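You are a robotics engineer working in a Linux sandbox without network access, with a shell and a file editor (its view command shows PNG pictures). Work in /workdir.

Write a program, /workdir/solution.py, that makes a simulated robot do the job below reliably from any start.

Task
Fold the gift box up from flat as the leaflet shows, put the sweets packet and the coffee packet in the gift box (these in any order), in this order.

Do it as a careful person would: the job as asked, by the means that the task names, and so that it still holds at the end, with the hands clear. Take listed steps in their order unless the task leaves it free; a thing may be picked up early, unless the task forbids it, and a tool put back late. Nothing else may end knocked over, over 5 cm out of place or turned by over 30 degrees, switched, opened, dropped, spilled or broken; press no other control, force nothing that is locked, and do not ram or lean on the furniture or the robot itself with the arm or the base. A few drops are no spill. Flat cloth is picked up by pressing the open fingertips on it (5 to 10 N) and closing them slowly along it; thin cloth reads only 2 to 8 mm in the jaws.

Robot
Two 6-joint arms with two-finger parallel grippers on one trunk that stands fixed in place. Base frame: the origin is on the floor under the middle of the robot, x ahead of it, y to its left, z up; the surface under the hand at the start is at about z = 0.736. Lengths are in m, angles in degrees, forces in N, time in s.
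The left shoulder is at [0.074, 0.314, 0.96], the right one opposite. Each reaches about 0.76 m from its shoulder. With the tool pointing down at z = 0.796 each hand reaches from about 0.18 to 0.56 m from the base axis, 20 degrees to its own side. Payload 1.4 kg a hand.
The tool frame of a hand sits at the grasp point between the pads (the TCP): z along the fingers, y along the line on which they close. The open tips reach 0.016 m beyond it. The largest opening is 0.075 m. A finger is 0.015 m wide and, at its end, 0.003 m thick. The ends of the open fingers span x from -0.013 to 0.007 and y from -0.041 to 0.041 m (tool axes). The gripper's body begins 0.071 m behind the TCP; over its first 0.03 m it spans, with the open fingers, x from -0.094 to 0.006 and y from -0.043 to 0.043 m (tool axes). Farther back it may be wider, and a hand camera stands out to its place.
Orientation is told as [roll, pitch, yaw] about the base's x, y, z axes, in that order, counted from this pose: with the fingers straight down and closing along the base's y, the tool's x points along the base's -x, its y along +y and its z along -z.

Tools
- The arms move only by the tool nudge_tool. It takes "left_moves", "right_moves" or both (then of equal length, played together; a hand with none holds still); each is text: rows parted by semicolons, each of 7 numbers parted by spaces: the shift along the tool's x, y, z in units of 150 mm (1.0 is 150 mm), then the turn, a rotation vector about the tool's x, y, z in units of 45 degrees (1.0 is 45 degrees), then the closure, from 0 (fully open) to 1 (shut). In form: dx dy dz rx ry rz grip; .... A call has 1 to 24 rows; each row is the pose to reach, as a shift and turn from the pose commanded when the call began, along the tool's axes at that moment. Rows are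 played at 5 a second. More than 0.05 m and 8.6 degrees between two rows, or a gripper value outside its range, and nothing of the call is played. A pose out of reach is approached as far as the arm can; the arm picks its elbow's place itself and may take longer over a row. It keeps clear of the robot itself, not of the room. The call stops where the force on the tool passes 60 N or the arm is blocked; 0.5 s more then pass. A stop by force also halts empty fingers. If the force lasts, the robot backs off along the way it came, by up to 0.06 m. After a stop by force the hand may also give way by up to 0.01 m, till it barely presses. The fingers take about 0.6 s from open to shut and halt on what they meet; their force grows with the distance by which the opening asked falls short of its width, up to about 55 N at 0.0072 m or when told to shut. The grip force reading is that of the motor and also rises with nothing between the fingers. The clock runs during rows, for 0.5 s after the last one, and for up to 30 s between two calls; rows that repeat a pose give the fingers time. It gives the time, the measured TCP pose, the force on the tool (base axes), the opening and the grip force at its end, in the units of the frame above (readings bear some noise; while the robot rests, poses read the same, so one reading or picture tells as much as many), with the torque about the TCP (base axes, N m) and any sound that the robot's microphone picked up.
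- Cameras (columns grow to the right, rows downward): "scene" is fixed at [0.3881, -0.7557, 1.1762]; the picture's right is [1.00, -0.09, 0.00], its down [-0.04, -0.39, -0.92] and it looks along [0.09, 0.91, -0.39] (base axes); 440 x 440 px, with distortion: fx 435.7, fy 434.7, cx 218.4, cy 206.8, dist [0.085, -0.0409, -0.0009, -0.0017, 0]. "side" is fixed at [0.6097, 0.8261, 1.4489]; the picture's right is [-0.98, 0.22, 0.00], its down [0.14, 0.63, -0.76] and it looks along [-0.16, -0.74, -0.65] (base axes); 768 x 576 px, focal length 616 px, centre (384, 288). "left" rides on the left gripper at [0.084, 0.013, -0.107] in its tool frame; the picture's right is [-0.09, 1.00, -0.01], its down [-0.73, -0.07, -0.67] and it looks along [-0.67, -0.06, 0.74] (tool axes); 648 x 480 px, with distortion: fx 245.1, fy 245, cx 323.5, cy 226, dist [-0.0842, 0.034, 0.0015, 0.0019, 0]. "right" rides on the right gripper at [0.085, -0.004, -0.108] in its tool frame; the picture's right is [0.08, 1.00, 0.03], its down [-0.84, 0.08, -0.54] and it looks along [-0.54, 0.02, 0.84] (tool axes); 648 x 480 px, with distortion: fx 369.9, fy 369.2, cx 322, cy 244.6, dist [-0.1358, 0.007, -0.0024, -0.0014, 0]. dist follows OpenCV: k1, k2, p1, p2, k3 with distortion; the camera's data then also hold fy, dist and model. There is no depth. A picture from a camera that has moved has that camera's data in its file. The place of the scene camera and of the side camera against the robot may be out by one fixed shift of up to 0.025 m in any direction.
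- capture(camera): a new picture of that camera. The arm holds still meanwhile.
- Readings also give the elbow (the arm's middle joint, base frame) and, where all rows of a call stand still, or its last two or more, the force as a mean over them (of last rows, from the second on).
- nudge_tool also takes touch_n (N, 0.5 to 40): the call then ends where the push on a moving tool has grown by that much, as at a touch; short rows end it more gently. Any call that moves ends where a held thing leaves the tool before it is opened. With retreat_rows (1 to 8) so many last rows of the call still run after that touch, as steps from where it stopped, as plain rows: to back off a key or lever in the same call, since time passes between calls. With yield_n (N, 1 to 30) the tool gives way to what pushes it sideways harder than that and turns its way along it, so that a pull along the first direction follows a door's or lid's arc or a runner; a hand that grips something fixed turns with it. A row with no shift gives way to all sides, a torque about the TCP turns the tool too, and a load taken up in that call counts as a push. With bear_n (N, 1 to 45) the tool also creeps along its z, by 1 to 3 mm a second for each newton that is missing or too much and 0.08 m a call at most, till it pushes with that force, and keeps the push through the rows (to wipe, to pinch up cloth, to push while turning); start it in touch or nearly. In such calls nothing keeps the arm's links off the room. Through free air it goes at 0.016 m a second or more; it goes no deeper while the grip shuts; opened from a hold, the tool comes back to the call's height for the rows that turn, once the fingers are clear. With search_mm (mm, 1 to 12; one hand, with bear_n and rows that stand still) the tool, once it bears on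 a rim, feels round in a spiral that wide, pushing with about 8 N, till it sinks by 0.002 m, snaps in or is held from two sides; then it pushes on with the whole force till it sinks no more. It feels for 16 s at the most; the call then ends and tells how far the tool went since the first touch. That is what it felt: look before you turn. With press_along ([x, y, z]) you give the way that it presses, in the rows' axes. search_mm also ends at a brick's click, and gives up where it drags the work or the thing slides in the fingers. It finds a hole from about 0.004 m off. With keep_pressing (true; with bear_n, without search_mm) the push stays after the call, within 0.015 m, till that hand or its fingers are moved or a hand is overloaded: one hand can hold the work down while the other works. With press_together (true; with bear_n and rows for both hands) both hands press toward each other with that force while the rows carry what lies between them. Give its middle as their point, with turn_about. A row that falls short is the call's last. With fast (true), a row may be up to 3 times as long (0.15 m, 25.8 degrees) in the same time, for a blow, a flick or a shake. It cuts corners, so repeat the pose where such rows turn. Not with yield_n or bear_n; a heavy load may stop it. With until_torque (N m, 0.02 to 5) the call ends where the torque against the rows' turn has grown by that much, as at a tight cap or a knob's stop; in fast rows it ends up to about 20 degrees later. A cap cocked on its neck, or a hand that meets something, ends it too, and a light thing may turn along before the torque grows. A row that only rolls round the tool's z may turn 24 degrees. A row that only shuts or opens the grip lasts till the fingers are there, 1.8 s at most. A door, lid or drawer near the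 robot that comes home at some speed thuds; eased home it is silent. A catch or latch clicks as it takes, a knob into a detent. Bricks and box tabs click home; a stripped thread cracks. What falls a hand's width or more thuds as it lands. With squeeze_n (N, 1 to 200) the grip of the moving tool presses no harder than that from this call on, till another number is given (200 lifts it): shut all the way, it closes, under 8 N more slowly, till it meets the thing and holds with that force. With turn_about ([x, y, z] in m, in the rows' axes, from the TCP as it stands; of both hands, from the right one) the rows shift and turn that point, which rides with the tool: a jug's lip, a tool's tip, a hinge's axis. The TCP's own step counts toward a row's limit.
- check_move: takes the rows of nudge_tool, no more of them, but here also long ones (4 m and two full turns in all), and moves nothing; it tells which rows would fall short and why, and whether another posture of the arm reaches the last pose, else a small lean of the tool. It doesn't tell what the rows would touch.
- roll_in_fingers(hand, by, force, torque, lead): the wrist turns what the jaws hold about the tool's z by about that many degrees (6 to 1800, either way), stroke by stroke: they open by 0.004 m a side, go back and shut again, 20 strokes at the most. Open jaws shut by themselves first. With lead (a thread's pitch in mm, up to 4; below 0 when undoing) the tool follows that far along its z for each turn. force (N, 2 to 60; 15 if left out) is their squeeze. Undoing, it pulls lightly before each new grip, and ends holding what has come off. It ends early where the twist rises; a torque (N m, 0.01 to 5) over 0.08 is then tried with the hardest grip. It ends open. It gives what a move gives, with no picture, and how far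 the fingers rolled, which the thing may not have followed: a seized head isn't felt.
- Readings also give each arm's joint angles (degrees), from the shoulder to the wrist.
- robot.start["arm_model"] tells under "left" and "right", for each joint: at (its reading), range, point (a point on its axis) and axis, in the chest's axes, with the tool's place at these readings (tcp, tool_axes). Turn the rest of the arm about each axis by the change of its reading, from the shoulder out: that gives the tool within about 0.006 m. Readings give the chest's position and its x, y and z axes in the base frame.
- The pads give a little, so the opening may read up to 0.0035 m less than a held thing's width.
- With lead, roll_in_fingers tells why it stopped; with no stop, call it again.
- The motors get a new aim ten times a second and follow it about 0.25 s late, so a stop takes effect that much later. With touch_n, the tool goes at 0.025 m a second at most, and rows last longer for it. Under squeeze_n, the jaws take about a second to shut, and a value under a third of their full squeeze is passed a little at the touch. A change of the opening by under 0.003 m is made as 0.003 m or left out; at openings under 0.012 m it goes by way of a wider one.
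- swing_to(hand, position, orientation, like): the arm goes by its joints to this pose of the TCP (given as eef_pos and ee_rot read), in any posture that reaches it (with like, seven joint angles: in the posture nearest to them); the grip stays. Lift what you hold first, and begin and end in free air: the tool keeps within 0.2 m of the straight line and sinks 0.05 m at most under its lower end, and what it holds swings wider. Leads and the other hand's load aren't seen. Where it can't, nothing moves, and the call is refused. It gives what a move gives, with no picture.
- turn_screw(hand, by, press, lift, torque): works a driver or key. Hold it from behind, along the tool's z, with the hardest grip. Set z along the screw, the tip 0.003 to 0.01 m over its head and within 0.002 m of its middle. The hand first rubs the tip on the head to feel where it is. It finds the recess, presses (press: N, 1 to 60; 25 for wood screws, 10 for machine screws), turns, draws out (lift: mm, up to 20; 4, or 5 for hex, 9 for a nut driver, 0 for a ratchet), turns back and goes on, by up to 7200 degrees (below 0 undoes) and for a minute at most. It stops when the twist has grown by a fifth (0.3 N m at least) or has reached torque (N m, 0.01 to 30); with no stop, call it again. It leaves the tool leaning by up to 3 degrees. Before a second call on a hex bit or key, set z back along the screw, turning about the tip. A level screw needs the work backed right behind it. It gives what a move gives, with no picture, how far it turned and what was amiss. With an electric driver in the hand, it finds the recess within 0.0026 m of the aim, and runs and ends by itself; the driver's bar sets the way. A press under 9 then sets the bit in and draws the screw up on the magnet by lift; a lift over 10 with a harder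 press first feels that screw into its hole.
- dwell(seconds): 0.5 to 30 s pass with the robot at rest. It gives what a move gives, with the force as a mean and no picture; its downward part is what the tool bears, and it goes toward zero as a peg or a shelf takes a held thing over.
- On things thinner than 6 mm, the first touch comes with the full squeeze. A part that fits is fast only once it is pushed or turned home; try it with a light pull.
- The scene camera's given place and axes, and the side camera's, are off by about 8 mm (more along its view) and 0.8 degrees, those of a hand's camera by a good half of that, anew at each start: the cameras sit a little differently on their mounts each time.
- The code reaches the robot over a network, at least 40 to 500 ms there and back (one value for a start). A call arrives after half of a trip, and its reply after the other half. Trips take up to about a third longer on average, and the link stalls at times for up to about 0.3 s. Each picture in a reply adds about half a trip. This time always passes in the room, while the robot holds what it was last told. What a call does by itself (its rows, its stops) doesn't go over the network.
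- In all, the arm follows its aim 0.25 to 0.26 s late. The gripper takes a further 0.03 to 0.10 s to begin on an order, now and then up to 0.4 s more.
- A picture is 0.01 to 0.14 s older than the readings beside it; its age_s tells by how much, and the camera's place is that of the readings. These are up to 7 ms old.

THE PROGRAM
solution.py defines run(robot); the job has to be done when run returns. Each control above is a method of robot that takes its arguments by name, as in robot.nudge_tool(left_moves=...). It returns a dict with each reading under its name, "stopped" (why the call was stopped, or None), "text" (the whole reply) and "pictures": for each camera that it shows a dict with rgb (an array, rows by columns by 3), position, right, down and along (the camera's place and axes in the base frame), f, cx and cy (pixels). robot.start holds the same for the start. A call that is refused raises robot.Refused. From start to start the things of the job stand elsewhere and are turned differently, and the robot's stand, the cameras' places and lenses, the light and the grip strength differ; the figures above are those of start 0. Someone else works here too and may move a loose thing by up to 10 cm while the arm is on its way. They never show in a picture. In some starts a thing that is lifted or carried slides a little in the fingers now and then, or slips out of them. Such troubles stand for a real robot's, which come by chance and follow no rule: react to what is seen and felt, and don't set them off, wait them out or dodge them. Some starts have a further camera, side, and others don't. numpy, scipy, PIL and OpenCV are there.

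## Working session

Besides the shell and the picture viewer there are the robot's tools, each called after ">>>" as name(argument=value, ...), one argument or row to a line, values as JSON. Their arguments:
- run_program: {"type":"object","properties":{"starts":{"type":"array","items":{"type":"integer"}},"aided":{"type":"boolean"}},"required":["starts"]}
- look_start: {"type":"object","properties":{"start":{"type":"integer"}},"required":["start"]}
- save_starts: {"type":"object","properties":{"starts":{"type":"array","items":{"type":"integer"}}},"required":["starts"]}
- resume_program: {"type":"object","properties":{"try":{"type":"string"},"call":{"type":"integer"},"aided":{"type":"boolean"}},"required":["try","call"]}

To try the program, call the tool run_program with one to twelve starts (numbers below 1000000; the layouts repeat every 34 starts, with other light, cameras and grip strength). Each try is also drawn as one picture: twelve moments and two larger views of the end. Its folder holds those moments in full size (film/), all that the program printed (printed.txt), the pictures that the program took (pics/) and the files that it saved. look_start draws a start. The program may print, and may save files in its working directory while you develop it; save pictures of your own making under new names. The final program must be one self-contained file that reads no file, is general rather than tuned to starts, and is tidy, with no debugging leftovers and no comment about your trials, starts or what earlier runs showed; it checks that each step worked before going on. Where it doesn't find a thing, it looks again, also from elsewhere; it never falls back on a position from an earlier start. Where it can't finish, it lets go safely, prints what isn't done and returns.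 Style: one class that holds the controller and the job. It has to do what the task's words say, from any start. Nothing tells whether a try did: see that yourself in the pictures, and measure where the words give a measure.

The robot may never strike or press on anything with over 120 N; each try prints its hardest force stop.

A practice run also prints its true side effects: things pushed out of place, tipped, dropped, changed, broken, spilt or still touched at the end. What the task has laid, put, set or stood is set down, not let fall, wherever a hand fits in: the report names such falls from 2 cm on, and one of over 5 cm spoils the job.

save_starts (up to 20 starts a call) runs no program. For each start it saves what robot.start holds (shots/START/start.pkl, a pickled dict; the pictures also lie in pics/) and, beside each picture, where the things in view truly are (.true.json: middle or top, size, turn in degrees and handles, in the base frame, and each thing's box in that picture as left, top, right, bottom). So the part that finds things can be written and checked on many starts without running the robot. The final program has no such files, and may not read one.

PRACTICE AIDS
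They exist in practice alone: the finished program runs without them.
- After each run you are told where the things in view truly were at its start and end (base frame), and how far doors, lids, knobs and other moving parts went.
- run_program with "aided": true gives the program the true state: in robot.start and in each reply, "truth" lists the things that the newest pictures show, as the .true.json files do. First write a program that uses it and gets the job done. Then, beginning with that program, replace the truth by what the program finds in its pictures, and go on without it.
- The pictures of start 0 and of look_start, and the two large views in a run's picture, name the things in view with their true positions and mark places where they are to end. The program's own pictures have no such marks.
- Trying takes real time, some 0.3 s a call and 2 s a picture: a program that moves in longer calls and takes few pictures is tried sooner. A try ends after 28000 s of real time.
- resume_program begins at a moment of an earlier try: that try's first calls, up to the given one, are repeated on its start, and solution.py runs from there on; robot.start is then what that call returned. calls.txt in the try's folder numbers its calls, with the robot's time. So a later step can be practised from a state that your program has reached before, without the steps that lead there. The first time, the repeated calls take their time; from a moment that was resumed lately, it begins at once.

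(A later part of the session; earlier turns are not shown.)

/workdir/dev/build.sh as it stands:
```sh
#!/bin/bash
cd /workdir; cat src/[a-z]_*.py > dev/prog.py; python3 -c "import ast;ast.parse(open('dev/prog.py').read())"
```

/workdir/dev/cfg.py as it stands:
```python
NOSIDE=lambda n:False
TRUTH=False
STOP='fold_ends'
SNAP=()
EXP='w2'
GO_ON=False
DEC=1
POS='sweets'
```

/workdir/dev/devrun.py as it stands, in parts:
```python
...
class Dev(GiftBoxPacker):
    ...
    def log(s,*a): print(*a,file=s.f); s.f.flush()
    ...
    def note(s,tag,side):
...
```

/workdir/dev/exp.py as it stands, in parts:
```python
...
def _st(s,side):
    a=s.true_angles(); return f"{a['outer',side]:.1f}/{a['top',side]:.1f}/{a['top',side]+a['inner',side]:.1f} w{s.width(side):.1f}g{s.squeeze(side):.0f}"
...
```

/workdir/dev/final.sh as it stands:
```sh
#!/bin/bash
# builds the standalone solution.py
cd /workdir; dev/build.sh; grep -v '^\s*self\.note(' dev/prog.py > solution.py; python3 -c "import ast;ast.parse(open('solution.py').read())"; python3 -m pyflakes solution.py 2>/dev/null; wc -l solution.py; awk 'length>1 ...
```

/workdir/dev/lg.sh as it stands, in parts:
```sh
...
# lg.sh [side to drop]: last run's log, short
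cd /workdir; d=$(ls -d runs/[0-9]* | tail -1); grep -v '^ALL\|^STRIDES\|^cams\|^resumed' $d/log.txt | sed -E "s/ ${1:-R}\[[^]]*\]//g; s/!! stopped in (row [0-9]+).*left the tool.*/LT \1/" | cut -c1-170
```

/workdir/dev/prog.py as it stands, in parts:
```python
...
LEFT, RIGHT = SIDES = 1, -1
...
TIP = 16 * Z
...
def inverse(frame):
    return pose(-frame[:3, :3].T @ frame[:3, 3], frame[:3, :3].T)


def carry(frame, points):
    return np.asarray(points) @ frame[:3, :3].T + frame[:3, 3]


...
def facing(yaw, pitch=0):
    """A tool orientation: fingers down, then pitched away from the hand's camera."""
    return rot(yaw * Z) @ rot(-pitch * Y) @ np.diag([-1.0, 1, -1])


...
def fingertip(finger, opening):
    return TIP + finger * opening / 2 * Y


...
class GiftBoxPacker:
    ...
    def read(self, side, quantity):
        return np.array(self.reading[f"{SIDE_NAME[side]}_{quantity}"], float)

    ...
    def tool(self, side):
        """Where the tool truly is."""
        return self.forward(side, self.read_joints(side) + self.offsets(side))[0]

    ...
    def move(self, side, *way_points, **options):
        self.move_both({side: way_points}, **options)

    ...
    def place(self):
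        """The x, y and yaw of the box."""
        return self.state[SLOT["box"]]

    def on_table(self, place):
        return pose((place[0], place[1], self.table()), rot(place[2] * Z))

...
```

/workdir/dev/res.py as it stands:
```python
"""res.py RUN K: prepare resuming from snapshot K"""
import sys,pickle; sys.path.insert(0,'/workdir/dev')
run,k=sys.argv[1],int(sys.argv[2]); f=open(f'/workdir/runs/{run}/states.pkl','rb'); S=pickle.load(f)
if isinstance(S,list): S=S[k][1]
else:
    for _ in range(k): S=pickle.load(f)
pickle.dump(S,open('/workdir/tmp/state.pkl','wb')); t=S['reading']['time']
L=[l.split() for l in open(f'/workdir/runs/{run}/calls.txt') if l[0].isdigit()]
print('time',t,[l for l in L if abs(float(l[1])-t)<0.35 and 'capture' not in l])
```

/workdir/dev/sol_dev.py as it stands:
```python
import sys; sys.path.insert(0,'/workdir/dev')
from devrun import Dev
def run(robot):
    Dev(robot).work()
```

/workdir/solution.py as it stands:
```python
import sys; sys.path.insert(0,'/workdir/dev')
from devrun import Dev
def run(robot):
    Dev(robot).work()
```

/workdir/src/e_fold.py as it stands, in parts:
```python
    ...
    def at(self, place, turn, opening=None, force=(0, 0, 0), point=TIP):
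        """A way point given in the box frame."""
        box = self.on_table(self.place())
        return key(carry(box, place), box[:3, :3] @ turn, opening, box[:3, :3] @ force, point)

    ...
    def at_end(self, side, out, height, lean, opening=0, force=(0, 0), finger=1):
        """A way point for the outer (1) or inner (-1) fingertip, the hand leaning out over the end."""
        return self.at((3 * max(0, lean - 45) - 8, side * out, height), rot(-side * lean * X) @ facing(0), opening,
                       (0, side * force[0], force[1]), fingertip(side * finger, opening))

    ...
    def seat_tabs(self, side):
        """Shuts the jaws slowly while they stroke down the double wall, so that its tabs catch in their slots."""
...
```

```bash
cd /workdir && cat > dev/gaps.py <<'E'
import glob,sys
for run in sys.argv[1:]:
    o=[]
    for d in sorted(glob.glob(f'/workdir/runs/{run}_*')):
        L=[l.split() for l in open(d+'/calls.txt') if l[0].isdigit()]
        T=[(float(l[1]),int(l[0])) for l in L if 'capture' in l]
        g=[round(b[0]-a[0]) for a,b in zip(T,T[1:]) if b[0]-a[0]>45 and (b[0]-a[0])/(b[1]-a[1])>1.55]
        o.append(f"{d.split('start')[1]}:{g[:8]}".replace(' ',''))
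    print(run,' '.join(o))
E
python3 dev/gaps.py 140 141 147 149 152; sed -n '/def seat_tabs(/,/def press_end_home/p' src/e_fold.py | head -5; cat dev/dry.py | head -20
```

```text
140 170:[62,66] 171:[54,53] 172:[55,62] 173:[56,55] 174:[57,60] 175:[77,61] 176:[63,57] 177:[91,51] 178:[100,62] 179:[58,65] 188:[52,57] 193:[60,61]
141 180:[68,54] 181:[66,54] 182:[70,75] 183:[60,60] 184:[54,60] 185:[67,54] 186:[56,54] 187:[61,63] 189:[70,64] 190:[58,72] 191:[65,72,52] 192:[74,62]
147 194:[46,76,48] 195:[60,58,73] 196:[] 197:[67,61] 198:[66,55] 199:[47,60] 200:[53,58] 201:[142,47,61,61,70,75] 202:[60,47] 203:[60,58] 214:[77,58] 223:[54,54]
149 204:[58,64] 205:[59,59] 206:[56,60] 207:[57,53] 208:[54,54] 209:[60,55] 210:[56,53] 211:[52,59] 212:[57,57] 213:[53,52] 215:[95,54] 230:[61,61]
152 216:[62,61] 217:[102,59] 218:[80,53] 219:[188,114,60,98,107] 220:[63,56] 221:[74,61] 222:[53,48] 224:[66,55] 225:[84,64] 226:[58,54] 227:[58,59] 240:[119,91,87,98,86,95,92,93]
    def seat_tabs(self, side):
        """Shuts the jaws slowly while they stroke down the double wall, so that its tabs catch in their slots."""
        def astride(height, opening, push=0):
            return self.at_end(side, 107 + opening / 2, height, 0, opening, (0, -push))

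"""kinematic dry run of solution.py: dry.py START  or dry.py - (from tmp/state.pkl)"""
import sys,runpy,os; sys.path.insert(0,'/workdir/dev')
from lab import *
import lab
class Mock:
    class Refused(Exception): pass
    def __init__(s,a):
        s.kin={h:Kin(AM[h]) for h in HANDS}; S=pickle.load(open(f'/workdir/shots/{4 if a=="-" else a}/start.pkl','rb')); s.pics=S['pictures']
        s.truth=json.load(open(f'/workdir/shots/{4 if a=="-" else a}/pics/000_side.true.json'))['things']
        s.M={h:T(S[h+'_eef_pos'],rpy2R(S[h+'_ee_rot'])) for h in HANDS}; s.q={h:np.radians(A(S[h+'_joint angles'])[[0,1,3,4,5,6]]) for h in HANDS}; s.g={h:0 for h in HANDS}; s.t=0.
        if a=='-':
            e=pickle.load(open('/workdir/tmp/state.pkl','rb'))[-1]; s.t=e['time']; d=e['d']; s.M=dict(d['cmd']); s.q=dict(d['qc']); s.g=dict(d['grip']); s.truth=list(d['th'].values())
        s.start=s.reply(); s.start['pictures']=s.pics; s.start['arm_model']=AM; s.n=0
    def reply(s):
        r=dict(time=round(s.t,1),text='time',stopped=None,truth=s.truth); r['chest position']=[0,0,0.96]
        for h in HANDS: r.update({h+'_eef_pos':s.M[h][:3,3].copy(),h+'_ee_rot':R2rpy(s.M[h][:3,:3]),h+'_force':[0,0,0],h+'_grasp_force':0,h+'_width':max(0.003,0.075*(1-s.g[h])),h+'_joint angles':np.degrees(np.insert(s.q[h],2,0))})
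        return r
    def capture(s,camera): return dict(text='time',pictures={camera:s.pics[camera]})
    def swing_to(s,hand,position,orientation,**k): s.M[hand]=T(position,rpy2R(orientation)); s.q[hand]=s.kin[hand].ik(s.M[hand],s.q[hand])[0]; s.t+=2; return s.reply()
    def nudge_tool(s,**k):
```

```bash
cd /workdir && python3 - <<'E'
p='src/e_fold.py'; t=open(p).read()
a=t.index('    def seat_tabs('); b=t.index('    def press_end_home')
t=t[:a]+'''    def seat_tabs(self, side):
        """Strokes down the double wall so that its tabs catch in their slots.

        Shut jaws would clamp it too hard to slide, so they stay ajar and nip it softly by a slow twist.
        """
        def astride(height, push, twist=0, opening=13.2):
            return self.at((-8, side * (114 - opening), height), facing(-side * twist), opening, -push * Z,
                           fingertip(-side, opening))

        self.move(side, *(astride(12, 2, opening=opening) for opening in np.linspace(33, 13.2, 7)), hold=2)
        self.note("narrow", side)
        for twist in (16, 20, 13, 23):
            if self.clicks:
                break
            self.move(side, astride(26, -3), step=8, hold=2)
            self.note("top", side)
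            self.move(side, astride(18, 0, twist), turn_step=0.5)
            self.note("nip", side)
            self.move(side, astride(10, 3), turn_step=0.4)
            self.note("stroke", side)
        self.move(side, self.at_end(side, 120, 14, 0, 26), hold=2)

'''+t[b:]
open(p,'w').write(t)
E
sed -i "s/^EXP=.*/EXP=None/" dev/cfg.py; cat dev/cfg.py; dev/build.sh; cp dev/sol_dev.py solution.py
cat > dev/strokes.py <<'E'
import sys,re,glob
for f in sorted(glob.glob(f'/workdir/runs/{sys.argv[1]}/log.txt')):
    L=open(f).read().split('\n'); o=''
    for i,l in enumerate(L):
        m=re.search(r'(\d+)\[(deep|narrow|top|nip|stroke|press)\].*\|(.) \[(-?\d+),(-?\d+),(-?\d+)\] lag\[\S+,(-?\d+)\] F\[\S+,(-?\d+)\] w(\d+) g(\d+)',l)
        if 'heard' in l and 'click' in l: o+=' CLICK'
        if 'left the tool' in l and o and not o.endswith('|'): o+=' LT'
        if m:
            a=re.search(m[3].upper()+r'\[[-\d,]+\|([^\]]+)\]',l)
            if a: u,v,w=map(float,a[1].split(',')); a=(f'{u:.0f}/' if abs(u-90)>2 else '')+f'{v:.0f}/{v+w-170:.1f}'
            if m[2]=='deep': o+=f'\n{f[14:17]}_{f[23:-8]}#{m[1]}{m[3]}'
            elif m[2]=='press': o+=f' p({a})|'
            else: o+=f' {m[2][0] if m[2]!="nip" else "N"}({a} z{m[6]} w{m[9]}g{m[10]})'
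    print(o,end='')
print()
E
grep -n "squeeze_n" src/e_fold.py | sed -n 1,20p
```

```text
NOSIDE=lambda n:False
TRUTH=False
STOP='fold_ends'
SNAP=()
EXP=None
GO_ON=False
DEC=1
POS='sweets'
37:        self.move(side, self.aim(side, opening=45), hold=3, squeeze_n=16)
43:        self.move(side, *rolls[3:], hold=15, squeeze_n=19 + 6 * effort)
81:        self.move(side, self.astride(side, wall, angle, depth, lowest=1), hold=4, squeeze_n=30)
89:                  hold=14, squeeze_n=60)
161:            self.move(side, self.astride(side, wall, angle), hold=4, squeeze_n=50)
```

>>> run_program(
  starts=[240,219,201,217,215,178],
  aided=true,
)

```text
start 240: the program ran to its end; ended at 912 s after 511 calls; force stops 0; side effects: none; picture: runs/159_start240/film.png
truly, at the start (base frame, m): gift box middle [0.471, -0.083, 0.737], turned -72.0 degrees; sweets packet middle [0.425, 0.223, 0.752], turned 111.0 degrees; gift box inside top [0.475, -0.081, 0.739], turned -72.0 degrees; coffee packet middle [0.516, -0.419, 0.752], turned -49.0 degrees; gift box left inner wall middle [0.41, 0.11, 0.737], turned to 0.0 degrees (shut 90.0, open 0.0); gift box right front ear middle [0.422, -0.239, 0.737], turned to 0.0 degrees (shut 90.0, open 0.0); gift box left wall top middle [0.419, 0.079, 0.737], turned to 0.0 degrees (shut 90.0, open 0.0); gift box right inner wall middle [0.532, -0.275, 0.737], turned to 0.0 degrees (shut 90.0, open 0.0)
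truly, at the end (base frame, m): gift box middle [0.412, -0.012, 0.737], turned -92.0 degrees; sweets packet middle [0.493, 0.394, 0.752], turned 179.0 degrees; gift box inside top [0.416, -0.012, 0.739], turned -92.0 degrees; coffee packet middle [0.516, -0.419, 0.752], turned -49.0 degrees; gift box left wall top middle [0.416, 0.093, 0.795], turned to 86.1 degrees (shut 90.0, open 0.0); gift box right wall top middle [0.409, -0.117, 0.795], turned to 91.8 degrees (shut 90.0, open 0.0); gift box left outer wall middle [0.416, 0.097, 0.766], turned to 89.5 degrees (shut 90.0, open 0.0); gift box right outer wall middle [0.409, -0.12, 0.766], turned to 89.5 degrees (shut 90.0, open 0.0); gift box left inner wall middle [0.415, 0.089, 0.767], turned to 93.2 degrees (shut 90.0, open 0.0); gift box left back ear middle [0.453, 0.092, 0.765], turned to 89.6 degrees (shut 90.0, open 0.0); gift box right inner wall middle [0.409, -0.113, 0.766], turned to 87.5 degrees (shut 90.0, open 0.0); gift box left front ear middle [0.379, 0.094, 0.765], turned to 89.6 degrees (shut 90.0, open 0.0); gift box right back ear middle [0.446, -0.118, 0.765], turned to 89.6 degrees (shut 90.0, open 0.0); gift box right front ear middle [0.372, -0.116, 0.765], turned to 89.6 degrees (shut 90.0, open 0.0); gift box back wall middle [0.479, -0.014, 0.766], turned to 88.9 degrees (shut 90.0, open 0.0); gift box front wall middle [0.346, -0.01, 0.766], turned to 89.3 degrees (shut 90.0, open 0.0)
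truly, parts that move: gift box left inner wall turns from 90 (shut) to 0 (open) degrees: 0 at the start, 0 to 110 on the way, 93.2 at the end; gift box right front ear turns from 90 (shut) to 0 (open) degrees: 0 at the start, -25.2 to 149.6 on the way, 89.6 at the end; gift box left wall top turns from 90 (shut) to 0 (open) degrees: 0 at the start, -0.1 to 98.5 on the way, 86.1 at the end; gift box right inner wall turns from 90 (shut) to 0 (open) degrees: 0 at the start, 0 to 109.5 on the way, 87.5 at the end; gift box left outer wall turns from 90 (shut) to 0 (open) degrees: 0 at the start, 0 to 90.4 on the way, 89.5 at the end; gift box left front ear turns from 90 (shut) to 0 (open) degrees: 0 at the start, -25.2 to 139.7 on the way, 89.6 at the end; gift box front wall turns from 90 (shut) to 0 (open) degrees: 0 at the start, 0 to 147.2 on the way, 89.3 at the end; gift box right outer wall turns from 90 (shut) to 0 (open) degrees: 0 at the start, 0 to 90.4 on the way, 89.5 at the end

start 219: the program ran to its end; ended at 873 s after 417 calls; force stops 0; side effects: none; picture: runs/159_start219/film.png
truly, at the start (base frame, m): gift box middle [0.338, -0.063, 0.747], turned 111.0 degrees; sweets packet middle [0.514, 0.316, 0.76], turned -108.0 degrees; gift box inside top [0.334, -0.065, 0.748], turned 111.0 degrees; coffee packet middle [0.379, -0.345, 0.761], turned -175.0 degrees; gift box left back ear middle [0.298, -0.223, 0.747], turned to 0.0 degrees (shut 90.0, open 0.0); gift box left outer wall middle [0.387, -0.192, 0.747], turned to 0.0 degrees (shut 90.0, open 0.0); gift box left wall top middle [0.398, -0.222, 0.747], turned to 0.0 degrees (shut 90.0, open 0.0); gift box left inner wall middle [0.409, -0.252, 0.747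], turned to 0.0 degrees (shut 90.0, open 0.0); gift box back wall middle [0.248, -0.097, 0.747], turned to 0.0 degrees (shut 90.0, open 0.0); gift box left front ear middle [0.474, -0.156, 0.747], turned to 0.0 degrees (shut 90.0, open 0.0); gift box front wall middle [0.427, -0.029, 0.747], turned to 0.0 degrees (shut 90.0, open 0.0); gift box right back ear middle [0.202, 0.029, 0.747], turned to 0.0 degrees (shut 90.0, open 0.0); gift box right outer wall middle [0.289, 0.065, 0.747], turned to 0.0 degrees (shut 90.0, open 0.0); gift box right inner wall middle [0.266, 0.125, 0.747], turned to 0.0 degrees (shut 90.0, open 0.0); gift box right wall top middle [0.278, 0.095, 0.747], turned to 0.0 degrees (shut 90.0, open 0.0); gift box right front ear middle [0.378, 0.096, 0.747], turned to 0.0 degrees (shut 90.0, open 0.0)
truly, at the end (base frame, m): gift box middle [0.384, 0.003, 0.747], turned 91.0 degrees; sweets packet middle [0.386, 0.367, 0.76], turned -179.0 degrees; gift box inside top [0.38, 0.003, 0.748], turned 91.0 degrees; coffee packet middle [0.379, -0.345, 0.761], turned -175.0 degrees; gift box right wall top middle [0.383, 0.108, 0.805], turned to 91.8 degrees (shut 90.0, open 0.0); gift box left wall top middle [0.386, -0.102, 0.805], turned to 88.0 degrees (shut 90.0, open 0.0); gift box right outer wall middle [0.383, 0.112, 0.776], turned to 89.5 degrees (shut 90.0, open 0.0); gift box left outer wall middle [0.386, -0.106, 0.776], turned to 89.5 degrees (shut 90.0, open 0.0); gift box right inner wall middle [0.383, 0.104, 0.776], turned to 87.5 degrees (shut 90.0, open 0.0); gift box left inner wall middle [0.386, -0.098, 0.776], turned to 91.2 degrees (shut 90.0, open 0.0); gift box right front ear middle [0.42, 0.109, 0.775], turned to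 89.6 degrees (shut 90.0, open 0.0); gift box left back ear middle [0.349, -0.103, 0.775], turned to 89.6 degrees (shut 90.0, open 0.0); gift box left front ear middle [0.423, -0.102, 0.775], turned to 89.6 degrees (shut 90.0, open 0.0); gift box right back ear middle [0.346, 0.108, 0.775], turned to 89.6 degrees (shut 90.0, open 0.0); gift box front wall middle [0.451, 0.004, 0.776], turned to 89.3 degrees (shut 90.0, open 0.0); gift box back wall middle [0.318, 0.002, 0.776], turned to 89.4 degrees (shut 90.0, open 0.0)
truly, parts that move: gift box left back ear turns from 90 (shut) to 0 (open) degrees: 0 at the start, -21.4 to 149.2 on the way, 89.6 at the end; gift box left outer wall turns from 90 (shut) to 0 (open) degrees: 0 at the start, 0 to 90.4 on the way, 89.5 at the end; gift box left wall top turns from 90 (shut) to 0 (open) degrees: 0 at the start, 0 to 97.7 on the way, 88 at the end; gift box left inner wall turns from 90 (shut) to 0 (open) degrees: 0 at the start, 0 to 111.7 on the way, 91.2 at the end; gift box back wall turns from 90 (shut) to 0 (open) degrees: 0 at the start, 0 to 145.8 on the way, 89.4 at the end; gift box left front ear turns from 90 (shut) to 0 (open) degrees: 0 at the start, 0 to 155.7 on the way, 89.6 at the end; gift box front wall turns from 90 (shut) to 0 (open) degrees: 0 at the start, 0 to 114.3 on the way, 89.3 at the end; gift box right back ear turns from 90 (shut) to 0 (open) degrees: 0 at the start, -21.4 to 145.4 on the way, 89.6 at the end

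start 201: the program ran to its end; ended at 886 s after 440 calls; force stops 0; side effects: none; picture: runs/159_start201/film.png
truly, at the start (base frame, m): gift box middle [0.435, -0.21, 0.751], turned -27.0 degrees; sweets packet middle [0.596, 0.13, 0.765], turned 97.0 degrees; gift box inside top [0.437, -0.206, 0.753], turned -27.0 degrees; coffee packet middle [0.409, -0.51, 0.768], turned -1.0 degrees; gift box front wall middle [0.392, -0.295, 0.751], turned to 0.0 degrees (shut 90.0, open 0.0); gift box left front ear middle [0.272, -0.233, 0.751], turned to 0.0 degrees (shut 90.0, open 0.0); gift box right front ear middle [0.513, -0.354, 0.751], turned to 0.0 degrees (shut 90.0, open 0.0)
truly, at the end (base frame, m): gift box middle [0.393, 0.004, 0.751], turned 91.0 degrees; sweets packet middle [0.387, 0.377, 0.765], turned -179.0 degrees; gift box inside top [0.389, 0.004, 0.753], turned 91.0 degrees; coffee packet middle [0.409, -0.51, 0.768], turned -1.0 degrees; gift box right wall top middle [0.392, 0.11, 0.809], turned to 90.4 degrees (shut 90.0, open 0.0); gift box left wall top middle [0.394, -0.101, 0.809], turned to 86.0 degrees (shut 90.0, open 0.0); gift box right outer wall middle [0.392, 0.113, 0.78], turned to 89.5 degrees (shut 90.0, open 0.0); gift box left outer wall middle [0.394, -0.104, 0.78], turned to 89.5 degrees (shut 90.0, open 0.0); gift box right inner wall middle [0.392, 0.106, 0.781], turned to 88.9 degrees (shut 90.0, open 0.0); gift box left inner wall middle [0.394, -0.097, 0.781], turned to 93.3 degrees (shut 90.0, open 0.0); gift box right back ear middle [0.355, 0.109, 0.779], turned to 89.6 degrees (shut 90.0, open 0.0); gift box right front ear middle [0.429, 0.11, 0.779], turned to 89.6 degrees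 (shut 90.0, open 0.0); gift box left front ear middle [0.431, -0.1, 0.779], turned to 89.6 degrees (shut 90.0, open 0.0); gift box left back ear middle [0.357, -0.101, 0.779], turned to 89.6 degrees (shut 90.0, open 0.0); gift box back wall middle [0.326, 0.004, 0.78], turned to 89.4 degrees (shut 90.0, open 0.0); gift box front wall middle [0.46, 0.005, 0.78], turned to 89.2 degrees (shut 90.0, open 0.0)
truly, parts that move: gift box front wall turns from 90 (shut) to 0 (open) degrees: 0 at the start, 0 to 112.1 on the way, 89.2 at the end; gift box left front ear turns from 90 (shut) to 0 (open) degrees: 0 at the start, 0 to 151.8 on the way, 89.6 at the end; gift box right front ear turns from 90 (shut) to 0 (open) degrees: 0 at the start, 0 to 153.6 on the way, 89.6 at the end; gift box left back ear turns from 90 (shut) to 0 (open) degrees: 0 at the start, -8.9 to 147.9 on the way, 89.6 at the end; gift box left outer wall turns from 90 (shut) to 0 (open) degrees: 0 at the start, 0 to 90.4 on the way, 89.5 at the end; gift box left wall top turns from 90 (shut) to 0 (open) degrees: 0 at the start, 0 to 98.2 on the way, 86 at the end; gift box back wall turns from 90 (shut) to 0 (open) degrees: 0 at the start, 0 to 141.6 on the way, 89.4 at the end; gift box left inner wall turns from 90 (shut) to 0 (open) degrees: 0 at the start, 0 to 110.4 on the way, 93.3 at the end

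start 217: the program ran to its end; ended at 802 s after 433 calls; force stops 0; side effects: none; picture: runs/159_start217/film.png
truly, at the start (base frame, m): gift box middle [0.413, 0.05, 0.75], turned -40.0 degrees; sweets packet middle [0.377, 0.351, 0.765], turned -178.0 degrees; gift box inside top [0.416, 0.053, 0.752], turned -40.0 degrees; coffee packet middle [0.428, -0.286, 0.767], turned 20.0 degrees; gift box left wall top middle [0.284, 0.16, 0.75], turned to 0.0 degrees (shut 90.0, open 0.0); gift box left outer wall middle [0.309, 0.139, 0.75], turned to 0.0 degrees (shut 90.0, open 0.0); gift box left inner wall middle [0.26, 0.181, 0.75], turned to 0.0 degrees (shut 90.0, open 0.0); gift box left back ear middle [0.372, 0.209, 0.75], turned to 0.0 degrees (shut 90.0, open 0.0); gift box left front ear middle [0.25, 0.066, 0.75], turned to 0.0 degrees (shut 90.0, open 0.0); gift box back wall middle [0.475, 0.123, 0.75], turned to 0.0 degrees (shut 90.0, open 0.0); gift box front wall middle [0.351, -0.023, 0.75], turned to 0.0 degrees (shut 90.0, open 0.0); gift box right outer wall middle [0.518, -0.039, 0.75], turned to 0.0 degrees (shut 90.0, open 0.0); gift box right back ear middle [0.577, 0.035, 0.75], turned to 0.0 degrees (shut 90.0, open 0.0); gift box right front ear middle [0.455, -0.109, 0.75], turned to 0.0 degrees (shut 90.0, open 0.0); gift box right wall top middle [0.543, -0.06, 0.75], turned to 0.0 degrees (shut 90.0, open 0.0); gift box right inner wall middle [0.567, -0.08, 0.75], turned to 0.0 degrees (shut 90.0, open 0.0)
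truly, at the end (base frame, m): gift box middle [0.375, -0.007, 0.75], turned -92.0 degrees; sweets packet middle [0.377, 0.351, 0.765], turned -178.0 degrees; gift box inside top [0.379, -0.007, 0.752], turned -92.0 degrees; coffee packet middle [0.37, -0.375, 0.767], turned -2.0 degrees; gift box right wall top middle [0.371, -0.112, 0.808], turned to 93.1 degrees (shut 90.0, open 0.0); gift box left wall top middle [0.379, 0.098, 0.808], turned to 88.9 degrees (shut 90.0, open 0.0); gift box left outer wall middle [0.379, 0.101, 0.779], turned to 89.5 degrees (shut 90.0, open 0.0); gift box right outer wall middle [0.371, -0.116, 0.779], turned to 89.5 degrees (shut 90.0, open 0.0); gift box left inner wall middle [0.378, 0.094, 0.78], turned to 90.4 degrees (shut 90.0, open 0.0); gift box right inner wall middle [0.371, -0.108, 0.779], turned to 86.1 degrees (shut 90.0, open 0.0); gift box right back ear middle [0.408, -0.114, 0.778], turned to 89.6 degrees (shut 90.0, open 0.0); gift box left back ear middle [0.416, 0.097, 0.778], turned to 89.6 degrees (shut 90.0, open 0.0); gift box left front ear middle [0.342, 0.099, 0.778], turned to 89.6 degrees (shut 90.0, open 0.0); gift box right front ear middle [0.334, -0.111, 0.778], turned to 89.6 degrees (shut 90.0, open 0.0); gift box back wall middle [0.442, -0.01, 0.779], turned to 89.1 degrees (shut 90.0, open 0.0); gift box front wall middle [0.308, -0.005, 0.779], turned to 89.5 degrees (shut 90.0, open 0.0)
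truly, parts that move: gift box left wall top turns from 90 (shut) to 0 (open) degrees: 0 at the start, 0 to 98.4 on the way, 88.9 at the end; gift box left outer wall turns from 90 (shut) to 0 (open) degrees: 0 at the start, -0.1 to 90.4 on the way, 89.5 at the end; gift box left inner wall turns from 90 (shut) to 0 (open) degrees: 0 at the start, 0 to 109.1 on the way, 90.4 at the end; gift box left back ear turns from 90 (shut) to 0 (open) degrees: 0 at the start, 0 to 157.7 on the way, 89.6 at the end; gift box left front ear turns from 90 (shut) to 0 (open) degrees: 0 at the start, -20.4 to 142.4 on the way, 89.6 at the end; gift box back wall turns from 90 (shut) to 0 (open) degrees: 0 at the start, 0 to 112.7 on the way, 89.1 at the end; gift box front wall turns from 90 (shut) to 0 (open) degrees: 0 at the start, 0 to 145.9 on the way, 89.5 at the end; gift box right outer wall turns from 90 (shut) to 0 (open) degrees: 0 at the start, 0 to 90.4 on the way, 89.5 at the end

start 215: the program ran to its end; ended at 673 s after 398 calls; force stops 0; side effects: none; picture: runs/159_start215/film.png
truly, at the start (base frame, m): gift box middle [0.369, -0.134, 0.736], turned 64.0 degrees; sweets packet middle [0.308, 0.24, 0.75], turned -121.0 degrees; gift box inside top [0.365, -0.132, 0.737], turned 64.0 degrees; coffee packet middle [0.34, -0.505, 0.752], turned 122.0 degrees; gift box right back ear middle [0.344, 0.028, 0.736], turned to 0.0 degrees (shut 90.0, open 0.0); gift box left inner wall middle [0.279, -0.315, 0.736], turned to 0.0 degrees (shut 90.0, open 0.0); gift box left wall top middle [0.293, -0.286, 0.736], turned to 0.0 degrees (shut 90.0, open 0.0); gift box left front ear middle [0.393, -0.297, 0.736], turned to 0.0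 degrees (shut 90.0, open 0.0); gift box back wall middle [0.283, -0.092, 0.736], turned to 0.0 degrees (shut 90.0, open 0.0); gift box left outer wall middle [0.307, -0.257, 0.736], turned to 0.0 degrees (shut 90.0, open 0.0); gift box right outer wall middle [0.43, -0.011, 0.736], turned to 0.0 degrees (shut 90.0, open 0.0); gift box right wall top middle [0.444, 0.018, 0.736], turned to 0.0 degrees (shut 90.0, open 0.0); gift box right inner wall middle [0.458, 0.047, 0.736], turned to 0.0 degrees (shut 90.0, open 0.0); gift box left back ear middle [0.224, -0.213, 0.736], turned to 0.0 degrees (shut 90.0, open 0.0); gift box front wall middle [0.454, -0.177, 0.736], turned to 0.0 degrees (shut 90.0, open 0.0); gift box right front ear middle [0.513, -0.055, 0.736], turned to 0.0 degrees (shut 90.0, open 0.0)
truly, at the end (base frame, m): gift box middle [0.392, -0.006, 0.736], turned 90.0 degrees; sweets packet middle [0.397, 0.365, 0.75], turned 180.0 degrees; gift box inside top [0.388, -0.006, 0.737], turned 90.0 degrees; coffee packet middle [0.34, -0.505, 0.752], turned 122.0 degrees; gift box left wall top middle [0.392, -0.111, 0.794], turned to 89.8 degrees (shut 90.0, open 0.0); gift box right wall top middle [0.393, 0.099, 0.794], turned to 89.4 degrees (shut 90.0, open 0.0); gift box left outer wall middle [0.392, -0.114, 0.765], turned to 89.5 degrees (shut 90.0, open 0.0); gift box right outer wall middle [0.393, 0.103, 0.765], turned to 89.5 degrees (shut 90.0, open 0.0); gift box left inner wall middle [0.392, -0.107, 0.765], turned to 89.5 degrees (shut 90.0, open 0.0); gift box left front ear middle [0.429, -0.111, 0.764], turned to 89.6 degrees (shut 90.0, open 0.0); gift box left back ear middle [0.355, -0.111, 0.764], turned to 89.6 degrees (shut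 90.0, open 0.0); gift box right inner wall middle [0.393, 0.096, 0.765], turned to 89.9 degrees (shut 90.0, open 0.0); gift box right front ear middle [0.429, 0.099, 0.764], turned to 89.6 degrees (shut 90.0, open 0.0); gift box right back ear middle [0.356, 0.099, 0.764], turned to 89.6 degrees (shut 90.0, open 0.0); gift box front wall middle [0.459, -0.006, 0.765], turned to 89.7 degrees (shut 90.0, open 0.0); gift box back wall middle [0.326, -0.006, 0.765], turned to 89.4 degrees (shut 90.0, open 0.0)
truly, parts that move: gift box right back ear turns from 90 (shut) to 0 (open) degrees: 0 at the start, -6.4 to 146 on the way, 89.6 at the end; gift box left inner wall turns from 90 (shut) to 0 (open) degrees: 0 at the start, 0 to 111.3 on the way, 89.5 at the end; gift box left wall top turns from 90 (shut) to 0 (open) degrees: 0 at the start, 0 to 99.1 on the way, 89.8 at the end; gift box left front ear turns from 90 (shut) to 0 (open) degrees: 0 at the start, 0 to 163 on the way, 89.6 at the end; gift box back wall turns from 90 (shut) to 0 (open) degrees: 0 at the start, 0 to 140.3 on the way, 89.4 at the end; gift box left outer wall turns from 90 (shut) to 0 (open) degrees: 0 at the start, 0 to 90.5 on the way, 89.5 at the end; gift box right outer wall turns from 90 (shut) to 0 (open) degrees: 0 at the start, 0 to 90.4 on the way, 89.5 at the end; gift box right wall top turns from 90 (shut) to 0 (open) degrees: 0 at the start, 0 to 99.5 on the way, 89.4 at the end

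start 178: the program ran to its end; ended at 682 s after 376 calls; force stops 0; side effects: none; picture: runs/159_start178/film.png
truly, at the start (base frame, m): gift box middle [0.424, -0.102, 0.74], turned -98.0 degrees; sweets packet middle [0.518, 0.249, 0.753], turned 151.0 degrees; gift box inside top [0.428, -0.103, 0.741], turned -98.0 degrees; coffee packet middle [0.533, -0.456, 0.754], turned 104.0 degrees; gift box right inner wall middle [0.395, -0.302, 0.74], turned to 0.0 degrees (shut 90.0, open 0.0); gift box right wall top middle [0.399, -0.27, 0.74], turned to 0.0 degrees (shut 90.0, open 0.0); gift box right front ear middle [0.311, -0.221, 0.74], turned to 0.0 degrees (shut 90.0, open 0.0); gift box right outer wall middle [0.404, -0.238, 0.74], turned to 0.0 degrees (shut 90.0, open 0.0); gift box left inner wall middle [0.454, 0.097, 0.74], turned to 0.0 degrees (shut 90.0, open 0.0); gift box right back ear middle [0.498, -0.249, 0.74], turned to 0.0 degrees (shut 90.0, open 0.0); gift box left wall top middle [0.45, 0.066, 0.74], turned to 0.0 degrees (shut 90.0, open 0.0)
truly, at the end (base frame, m): gift box middle [0.395, -0.005, 0.74], turned -91.0 degrees; sweets packet middle [0.447, 0.361, 0.753], turned -180.0 degrees; gift box inside top [0.399, -0.005, 0.741], turned -91.0 degrees; coffee packet middle [0.533, -0.456, 0.754], turned 104.0 degrees; gift box right wall top middle [0.393, -0.11, 0.798], turned to 89.3 degrees (shut 90.0, open 0.0); gift box left wall top middle [0.397, 0.101, 0.798], turned to 88.0 degrees (shut 90.0, open 0.0); gift box right outer wall middle [0.393, -0.113, 0.769], turned to 89.5 degrees (shut 90.0, open 0.0); gift box left outer wall middle [0.397, 0.104, 0.769], turned to 89.5 degrees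 (shut 90.0, open 0.0); gift box right inner wall middle [0.393, -0.106, 0.769], turned to 89.9 degrees (shut 90.0, open 0.0); gift box left inner wall middle [0.396, 0.097, 0.77], turned to 91.3 degrees (shut 90.0, open 0.0); gift box right back ear middle [0.43, -0.11, 0.768], turned to 89.6 degrees (shut 90.0, open 0.0); gift box left back ear middle [0.434, 0.1, 0.768], turned to 89.6 degrees (shut 90.0, open 0.0); gift box left front ear middle [0.36, 0.101, 0.768], turned to 89.6 degrees (shut 90.0, open 0.0); gift box right front ear middle [0.356, -0.109, 0.768], turned to 89.6 degrees (shut 90.0, open 0.0); gift box back wall middle [0.462, -0.006, 0.769], turned to 88.8 degrees (shut 90.0, open 0.0); gift box front wall middle [0.328, -0.003, 0.769], turned to 89.4 degrees (shut 90.0, open 0.0)
truly, parts that move: gift box right inner wall turns from 90 (shut) to 0 (open) degrees: 0 at the start, 0 to 109 on the way, 89.9 at the end; gift box right wall top turns from 90 (shut) to 0 (open) degrees: 0 at the start, 0 to 98.3 on the way, 89.3 at the end; gift box right front ear turns from 90 (shut) to 0 (open) degrees: 0 at the start, -21.9 to 144.5 on the way, 89.6 at the end; gift box right outer wall turns from 90 (shut) to 0 (open) degrees: 0 at the start, 0 to 90.5 on the way, 89.5 at the end; gift box left inner wall turns from 90 (shut) to 0 (open) degrees: 0 at the start, 0 to 109.3 on the way, 91.3 at the end; gift box right back ear turns from 90 (shut) to 0 (open) degrees: 0 at the start, 0 to 159.8 on the way, 89.6 at the end; gift box left wall top turns from 90 (shut) to 0 (open) degrees: 0 at the start, 0 to 98.3 on the way, 88 at the end; gift box left front ear turns from 90 (shut) to 0 (open) degrees: 0 at the start, -21.9 to 141.3 on the way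, 89.6 at the end
```

```bash
cd /workdir; r=$(ls -d runs/[0-9]* | tail -1 | cut -c6-8); python3 dev/strokes.py "${r}_*"; python3 dev/sum.py $r | cut -c1-700
```

```text
159_178#62r LT n(70/8.6 z11 w13g0) t(70/8.6 z30 w13g0) N(70/8.1 z29 w15g12) CLICK LT s(81/9.3 z6 w13g0) p(90/9.9)| p(90/9.5)|
159_178#77l LT n(71/4.9 z19 w13g1) t(71/4.9 z26 w13g1) N(70/4.9 z23 w15g12) LT CLICK s(80/9.2 z4 w13g0) p(88/9.3)| p(88/9.3)|
159_201#63r LT n(70/7.0 z12 w12g2) t(70/7.3 z18 w12g2) N(73/10.2 z17 w14g9) LT s(78/9.2 z3 w13g0) t(78/9.2 z30 w13g0) N(79/10.4 z28 w15g17) CLICK LT s(81/9.2 z5 w12g0) p(86/9.3)| p(86/9.3)|
159_201#81l LT n(70/6.1 z10 w13g3) t(70/6.3 z22 w13g2) N(70/7.7 z20 w14g11) LT CLICK s(80/9.3 z7 w12g0) p(92/10.4)| p(91/9.9)|
159_215#69r LT n(71/5.5 z14 w13g4) t(71/5.7 z23 w13g2) N(69/10.0 z20 w15g12) LT s(78/9.2 z5 w12g0) t(78/9.2 z26 w12g0) CLICK N(79/10.3 z26 w16g18) LT s(80/9.3 z5 w12g0) p(91/10.5)| p(91/10.4)|
159_215#87l LT n(71/5.5 z12 w13g3) t(71/5.4 z21 w13g3) N(74/10.2 z20 w14g10) LT CLICK s(80/9.3 z5 w12g0) p(84/9.3)| p(90/10.3)|
159_217#70r LT n(70/8.7 z10 w13g0) t(70/8.6 z31 w13g0) N(76/10.2 z29 w14g10) CLICK LT s(81/9.2 z4 w13g0) p(94/10.4)| p(94/9.7)|
159_217#85l LT n(70/8.7 z11 w14g0) t(70/8.7 z32 w14g0) N(73/10.1 z32 w14g10) CLICK LT s(81/9.2 z6 w13g0) p(86/9.3)| p(89/9.5)|
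159_219#61r LT n(70/8.2 z10 w14g0) t(70/8.1 z34 w14g0) N(68/10.0 z32 w10g52) s(70/8.6 z8 w14g0) t(70/8.7 z34 w14g0) N(68/9.9 z31 w12g47) s(70/7.1 z15 w12g2) t(70/7.6 z26 w12g1) N(70/10.0 z30 w14g9) s(70/7.1 z15 w12g2) t(70/7.1 z20 w12g1) N(70/10.0 z22 w10g39) s(78/9.2 z6 w14g0) CLICK p(89/10.4)| p(89/10.5)|
159_219#85l LT n(78/9.2 z11 w13g0) t(79/9.1 z29 w13g0) CLICK N(82/10.3 z27 w14g9) LT s(82/9.3 z6 w13g0) p(92/9.3)| p(92/9.3)|
159_240#93r LT n(70/7.3 z8 w12g3) t(70/7.3 z21 w12g3) N(71/10.1 z23 w15g9) LT s(75/9.1 z6 w13g0) t(76/9.1 z31 w13g0) N(78/10.3 z31 w16g20) LT s(79/9.2 z7 w12g0) t(79/9.2 z28 w12g0) CLICK N(80/10.4 z25 w14g10) LT s(80/9.2 z6 w12g0) p(93/10.4)| p(93/10.4)|
159_240#114l LT n(70/8.6 z8 w14g0) t(70/8.4 z30 w14g0) N(69/7.2 z27 w15g9) LT s(70/7.4 z3 w13g0) t(70/7.3 z28 w13g0) N(69/8.6 z28 w15g17) LT s(70/8.8 z2 w12g0) t(70/8.7 z28 w12g0) N(69/8.5 z26 w14g9) LT s(69/8.5 z2 w12g0) t(70/8.5 z28 w12g0) N(70/10.0 z28 w15g18) LT s(79/9.2 z4 w12g0) CLICK p(81/9.2)| p(86/9.2)|
178: edge 308 puttsa:0 raislw:6 13 20 27 creanw:34 foldfle:44 foldnle:46 foldnre:49 foldfre:52 lockre:55 rollreo:56 <heard: click, click> lockle:69 rollleo:70 <heard: click, click> end:84 DONE time 680 real 851 cpu 34 qmin 0.86
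201: edge 248 puttsa:0 raislw:7 14 21 28 creanw:35 foldfle:45 foldnle:47 foldnre:50 foldfre:53 lockre:56 rollreo:57 <heard: click, click> lockle:73 rollleo:74 <heard: click, click> end:88 DONE time 884 real 1090 cpu 39 qmin 0.84
215: edge 259 puttsa:0 raislw:6 13 20 27 34 creanw:41 foldfle:51 foldnle:53 foldnre:56 foldfre:59 lockre:62 rollreo:63 <heard: click, click> lockle:79 rollleo:80 <heard: click, click> end:94 DONE time 672 real 913 cpu 36 qmin 0.89
217: edge 245 puttca:0 raislw:6 13 20 27 34 creanw:41 foldfle:52 foldnle:54 foldnre:57 foldfre:60 lockre:63 rollreo:64 <heard: click, click> lockle:77 rollleo:78 <heard: click, click> end:92 DONE time 800 real 984 cpu 35 qmin 0.83
219: edge 210 puttsa:0 raislw:6 13 20 27 creanw:34 foldfle:43 foldnle:45 foldnre:48 foldfre:51 lockre:54 rollreo:55 <heard: click, click> lockle:77 rollleo:78 <heard: click, click> end:92 DONE time 870 real 1105 cpu 34 qmin 0.81
240: edge 349 puttsa:0 raislw:6 9 16 23 30 37 44 51 58 creanw:65 foldfle:75 foldnle:77 foldnre:80 foldfre:83 lockre:86 rollreo:87 <heard: click, click> lockle:106 rollleo:107 <heard: click, click> end:130 DONE time 912 real 1204 cpu 42 qmin 0.90
```

```bash
cd /workdir; cat >> dev/exp.py <<'E'
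def wr(s,side=RIGHT,extra=0,twists=(20,24),**opt):
    def astride(height, push, twist=0, opening=13.2):
        return s.at((-8, side * (114 - opening), height), facing(-side * twist), opening, -push * Z, fingertip(-side, opening))
    B=lambda:f'z{carry(inverse(s.on_table(s.place()))@s.tool(side),TIP)[2]:.0f} '+_st(s,side)
    for twist in twists:
        o=[]; s.move(side, astride(22, -2), step=8, hold=2,**opt); o.append(B())
        for k in ((19,-1,twist/2,13.2+extra/2),(16,0,twist,13.2+extra),(10,3,.75*twist,13.2+extra*.75),(10,3,.4*twist,13.2+extra*.4),(10,3)):
            s.move(side, astride(*k), turn_step=0.5,step=1); o.append(B())
        s.log(twist,extra,opt,' | '.join(o))
def wr1(s): wr(s); wr(s,squeeze_n=16); wr(s,extra=2,squeeze_n=200)
E
sed -i "s/^EXP=.*/EXP='wr1'/" dev/cfg.py; python3 dev/res.py 159_start219 62
```

```text
time 581.3 [['305', '581.3', 's', 'nudge_tool']]
```

>>> resume_program(
  try="159_start219",
  call=305,
  aided=true,
)

```text
start 219: the program ran to its end; ended at 749 s after 47 calls; force stops 0; side effects: giftbox is still touched; giftbox front is still touched; giftbox left inner is still touched; picture: runs/160_start219/film.png
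truly, at the start (base frame, m): gift box middle [0.338, -0.063, 0.747], turned 111.0 degrees; sweets packet middle [0.514, 0.316, 0.76], turned -108.0 degrees; gift box inside top [0.334, -0.065, 0.748], turned 111.0 degrees; coffee packet middle [0.379, -0.345, 0.761], turned -175.0 degrees; gift box left back ear middle [0.298, -0.223, 0.747], turned to 0.0 degrees (shut 90.0, open 0.0); gift box left outer wall middle [0.387, -0.192, 0.747], turned to 0.0 degrees (shut 90.0, open 0.0); gift box left wall top middle [0.398, -0.222, 0.747], turned to 0.0 degrees (shut 90.0, open 0.0); gift box left inner wall middle [0.409, -0.252, 0.747], turned to 0.0 degrees (shut 90.0, open 0.0); gift box back wall middle [0.248, -0.097, 0.747], turned to 0.0 degrees (shut 90.0, open 0.0); gift box left front ear middle [0.474, -0.156, 0.747], turned to 0.0 degrees (shut 90.0, open 0.0); gift box front wall middle [0.427, -0.029, 0.747], turned to 0.0 degrees (shut 90.0, open 0.0); gift box right back ear middle [0.202, 0.029, 0.747], turned to 0.0 degrees (shut 90.0, open 0.0); gift box right outer wall middle [0.289, 0.065, 0.747], turned to 0.0 degrees (shut 90.0, open 0.0); gift box right inner wall middle [0.266, 0.125, 0.747], turned to 0.0 degrees (shut 90.0, open 0.0); gift box right wall top middle [0.278, 0.095, 0.747], turned to 0.0 degrees (shut 90.0, open 0.0); gift box right front ear middle [0.378, 0.096, 0.747], turned to 0.0 degrees (shut 90.0, open 0.0)
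truly, at the end (base frame, m): gift box middle [0.398, 0.051, 0.747], turned 94.0 degrees; sweets packet middle [0.386, 0.367, 0.76], turned -179.0 degrees; gift box inside top [0.394, 0.051, 0.748], turned 94.0 degrees; coffee packet middle [0.379, -0.345, 0.761], turned -175.0 degrees; gift box left back ear middle [0.367, -0.056, 0.775], turned to 89.6 degrees (shut 90.0, open 0.0); gift box left outer wall middle [0.405, -0.057, 0.776], turned to 89.6 degrees (shut 90.0, open 0.0); gift box left inner wall middle [0.404, -0.05, 0.777], turned to 97.6 degrees (shut 90.0, open 0.0); gift box left wall top middle [0.404, -0.054, 0.805], turned to 81.6 degrees (shut 90.0, open 0.0); gift box right front ear middle [0.428, 0.157, 0.775], turned to 91.3 degrees (shut 90.0, open 0.0); gift box left front ear middle [0.442, -0.051, 0.775], turned to 89.6 degrees (shut 90.0, open 0.0); gift box front wall middle [0.465, 0.055, 0.776], turned to 88.7 degrees (shut 90.0, open 0.0); gift box right outer wall middle [0.389, 0.188, 0.747], turned to 0.7 degrees (shut 90.0, open 0.0); gift box back wall middle [0.33, 0.047, 0.776], turned to 88.1 degrees (shut 90.0, open 0.0); gift box right back ear middle [0.353, 0.157, 0.775], turned to 84.0 degrees (shut 90.0, open 0.0); gift box right wall top middle [0.387, 0.221, 0.747], turned to 0.0 degrees (shut 90.0, open 0.0); gift box right inner wall middle [0.385, 0.252, 0.748], turned to -0.0 degrees (shut 90.0, open 0.0)
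truly, parts that move: gift box left back ear turns from 90 (shut) to 0 (open) degrees: 0 at the start, -21.4 to 149.2 on the way, 89.6 at the end; gift box left outer wall turns from 90 (shut) to 0 (open) degrees: 0 at the start, 0 to 90.4 on the way, 89.6 at the end; gift box left wall top turns from 90 (shut) to 0 (open) degrees: 0 at the start, 0 to 97.7 on the way, 81.6 at the end; gift box left inner wall turns from 90 (shut) to 0 (open) degrees: 0 at the start, 0 to 111.3 on the way, 97.6 at the end; gift box back wall turns from 90 (shut) to 0 (open) degrees: 0 at the start, 0 to 145.8 on the way, 88.1 at the end; gift box left front ear turns from 90 (shut) to 0 (open) degrees: 0 at the start, 0 to 155.7 on the way, 89.6 at the end; gift box front wall turns from 90 (shut) to 0 (open) degrees: 0 at the start, 0 to 114.3 on the way, 88.7 at the end; gift box right back ear turns from 90 (shut) to 0 (open) degrees: 0 at the start, -21.4 to 145.4 on the way, 84 at the end
```

```bash
cd /workdir; d=$(ls -d runs/[0-9]* | tail -1); cat $d/log.txt | sed -E "s/ L\[[^]]*\]//g; s/!! stopped in (row [0-9]+).*left the tool.*/LT \1/"
```

```text
resumed 581.3 581.3
cams ['scene', 'side']
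20 0 {} z28 89.8/69.8/178.1 w14.0g0 | z28 89.9/69.8/177.8 w14.0g3 | z28 90.4/68.7/180.0 w10.8g42 | z27 90.4/68.8/180.0 w10.8g42 | z21 89.8/70.5/177.9 w13.2g0 | z6 89.8/70.5/177.8 w13.2g0
   LT row 14
   !! heard: click, click
24 0 {} z27 89.6/70.0/176.2 w13.2g0 | z26 90.4/69.6/177.4 w14.0g7 | z25 90.4/70.8/180.1 w15.6g26 | z24 90.4/71.2/180.0 w14.8g16 | z18 89.6/79.4/179.1 w13.2g1 | z5 89.6/80.5/179.2 w13.2g0
   LT row 6
20 0 {'squeeze_n': 16} z25 89.6/80.5/179.2 w13.2g0 | z27 89.6/80.6/179.3 w13.6g2 | z27 90.4/80.4/180.4 w15.2g17 | z25 90.4/80.4/180.4 w14.0g12 | z19 89.6/80.2/179.2 w13.2g0 | z5 89.6/80.8/179.5 w13.6g0
   LT row 11
24 0 {'squeeze_n': 16} z24 89.6/80.8/179.2 w13.2g0 | z26 90.4/80.8/180.4 w13.6g4 | z26 90.4/80.8/180.4 w16.4g20 | z23 90.4/80.8/180.4 w16.0g12 | z18 89.6/80.5/179.2 w13.6g1 | z5 89.6/81.0/179.3 w13.6g0
   LT row 10
20 2 {'squeeze_n': 200} z23 89.6/81.0/179.2 w13.6g0 | z26 89.7/81.0/179.2 w14.0g2 | z25 90.4/80.6/180.4 w12.4g40 | z9 90.0/81.5/180.0 w14.8g2 | z6 89.6/81.4/179.2 w14.4g0 | z5 89.6/81.4/179.4 w14.4g0
   LT row 12
24 2 {'squeeze_n': 200} z25 89.6/81.4/179.3 w14.4g0 | z26 90.0/81.4/180.4 w14.0g3 | z26 90.4/81.4/180.4 w16.8g18 | z24 90.4/81.4/180.4 w16.0g12 | z19 89.7/81.0/179.2 w13.6g1 | z5 89.6/81.6/179.2 w13.6g0
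```

```bash
cd /workdir && python3 - <<'E'
p='src/e_fold.py'; t=open(p).read()
a=t.index('        for twist in (16, 20, 13, 23):'); b=t.index('    def press_end_home')
t=t[:a]+'''        for height, twist in ((26, 18), (22, 24), (28, 15), (20, 26)) * 2:
            if self.clicks:
                break
            self.move(side, astride(height, -3), step=8, hold=2)
            self.note("top", side)
            self.move(side, astride(height - 8, 0, twist), astride(10, 3, 0.7 * twist), astride(10, 3),
                      turn_step=0.45, squeeze_n=16)
            self.note("stroke", side)
        self.move(side, self.at_end(side, 120, 14, 0, 26), hold=2, squeeze_n=200)

'''+t[b:]
open(p,'w').write(t)
E
dev/final.sh; cp solution.py tmp/cand_161.py; diff tmp/cand_152.py solution.py
```

```text
1645 solution.py
1510,1512c1510
<         """Shuts the jaws slowly while they stroke down the double wall, so that its tabs catch in their slots."""
<         def astride(height, opening, push=0):
<             return self.at_end(side, 107 + opening / 2, height, 0, opening, (0, -push))
---
>         """Strokes down the double wall so that its tabs catch in their slots.
1514,1516c1512,1519
<         self.move(side, *(self.at_end(side, 114, 12, 0, opening, (0, -2)) for opening in np.linspace(33, 13.2, 7)),
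<                   hold=2)
<         for delay in (2, 3, 1) * 3:
---
>         Shut jaws would clamp it too hard to slide, so they stay ajar and nip it softly by a slow twist.
>         """
>         def astride(height, push, twist=0, opening=13.2):
>             return self.at((-8, side * (114 - opening), height), facing(-side * twist), opening, -push * Z,
>                            fingertip(-side, opening))
> 
>         self.move(side, *(astride(12, 2, opening=opening) for opening in np.linspace(33, 13.2, 7)), hold=2)
>         for height, twist in ((26, 18), (22, 24), (28, 15), (20, 26)) * 2:
1519,1524c1522,1525
<             self.move(side, astride(26, 13.2, -4), step=8, hold=2)
<             stroke = enumerate(np.linspace((24, -2), (10, 3), 5))
<             self.move(side, *(astride(height, 13.2 if row < delay else 9.3, push) for row, (height, push) in stroke),
<                       hold=3, squeeze_n=16)
<             self.move(side, astride(14, 9.3), astride(14, 13.2), hold=2, squeeze_n=200)
<         self.move(side, astride(14, 26), hold=2)
---
>             self.move(side, astride(height, -3), step=8, hold=2)
>             self.move(side, astride(height - 8, 0, twist), astride(10, 3, 0.7 * twist), astride(10, 3),
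>                       turn_step=0.45, squeeze_n=16)
>         self.move(side, self.at_end(side, 120, 14, 0, 26), hold=2, squeeze_n=200)
```

```bash
cd /workdir && cmp solution.py tmp/cand_161.py && echo "solution.py is the twist version" && ls -d runs/[0-9]* | tail -3
```

```text
solution.py is the twist version
runs/159_start219
runs/159_start240
runs/160_start219
```

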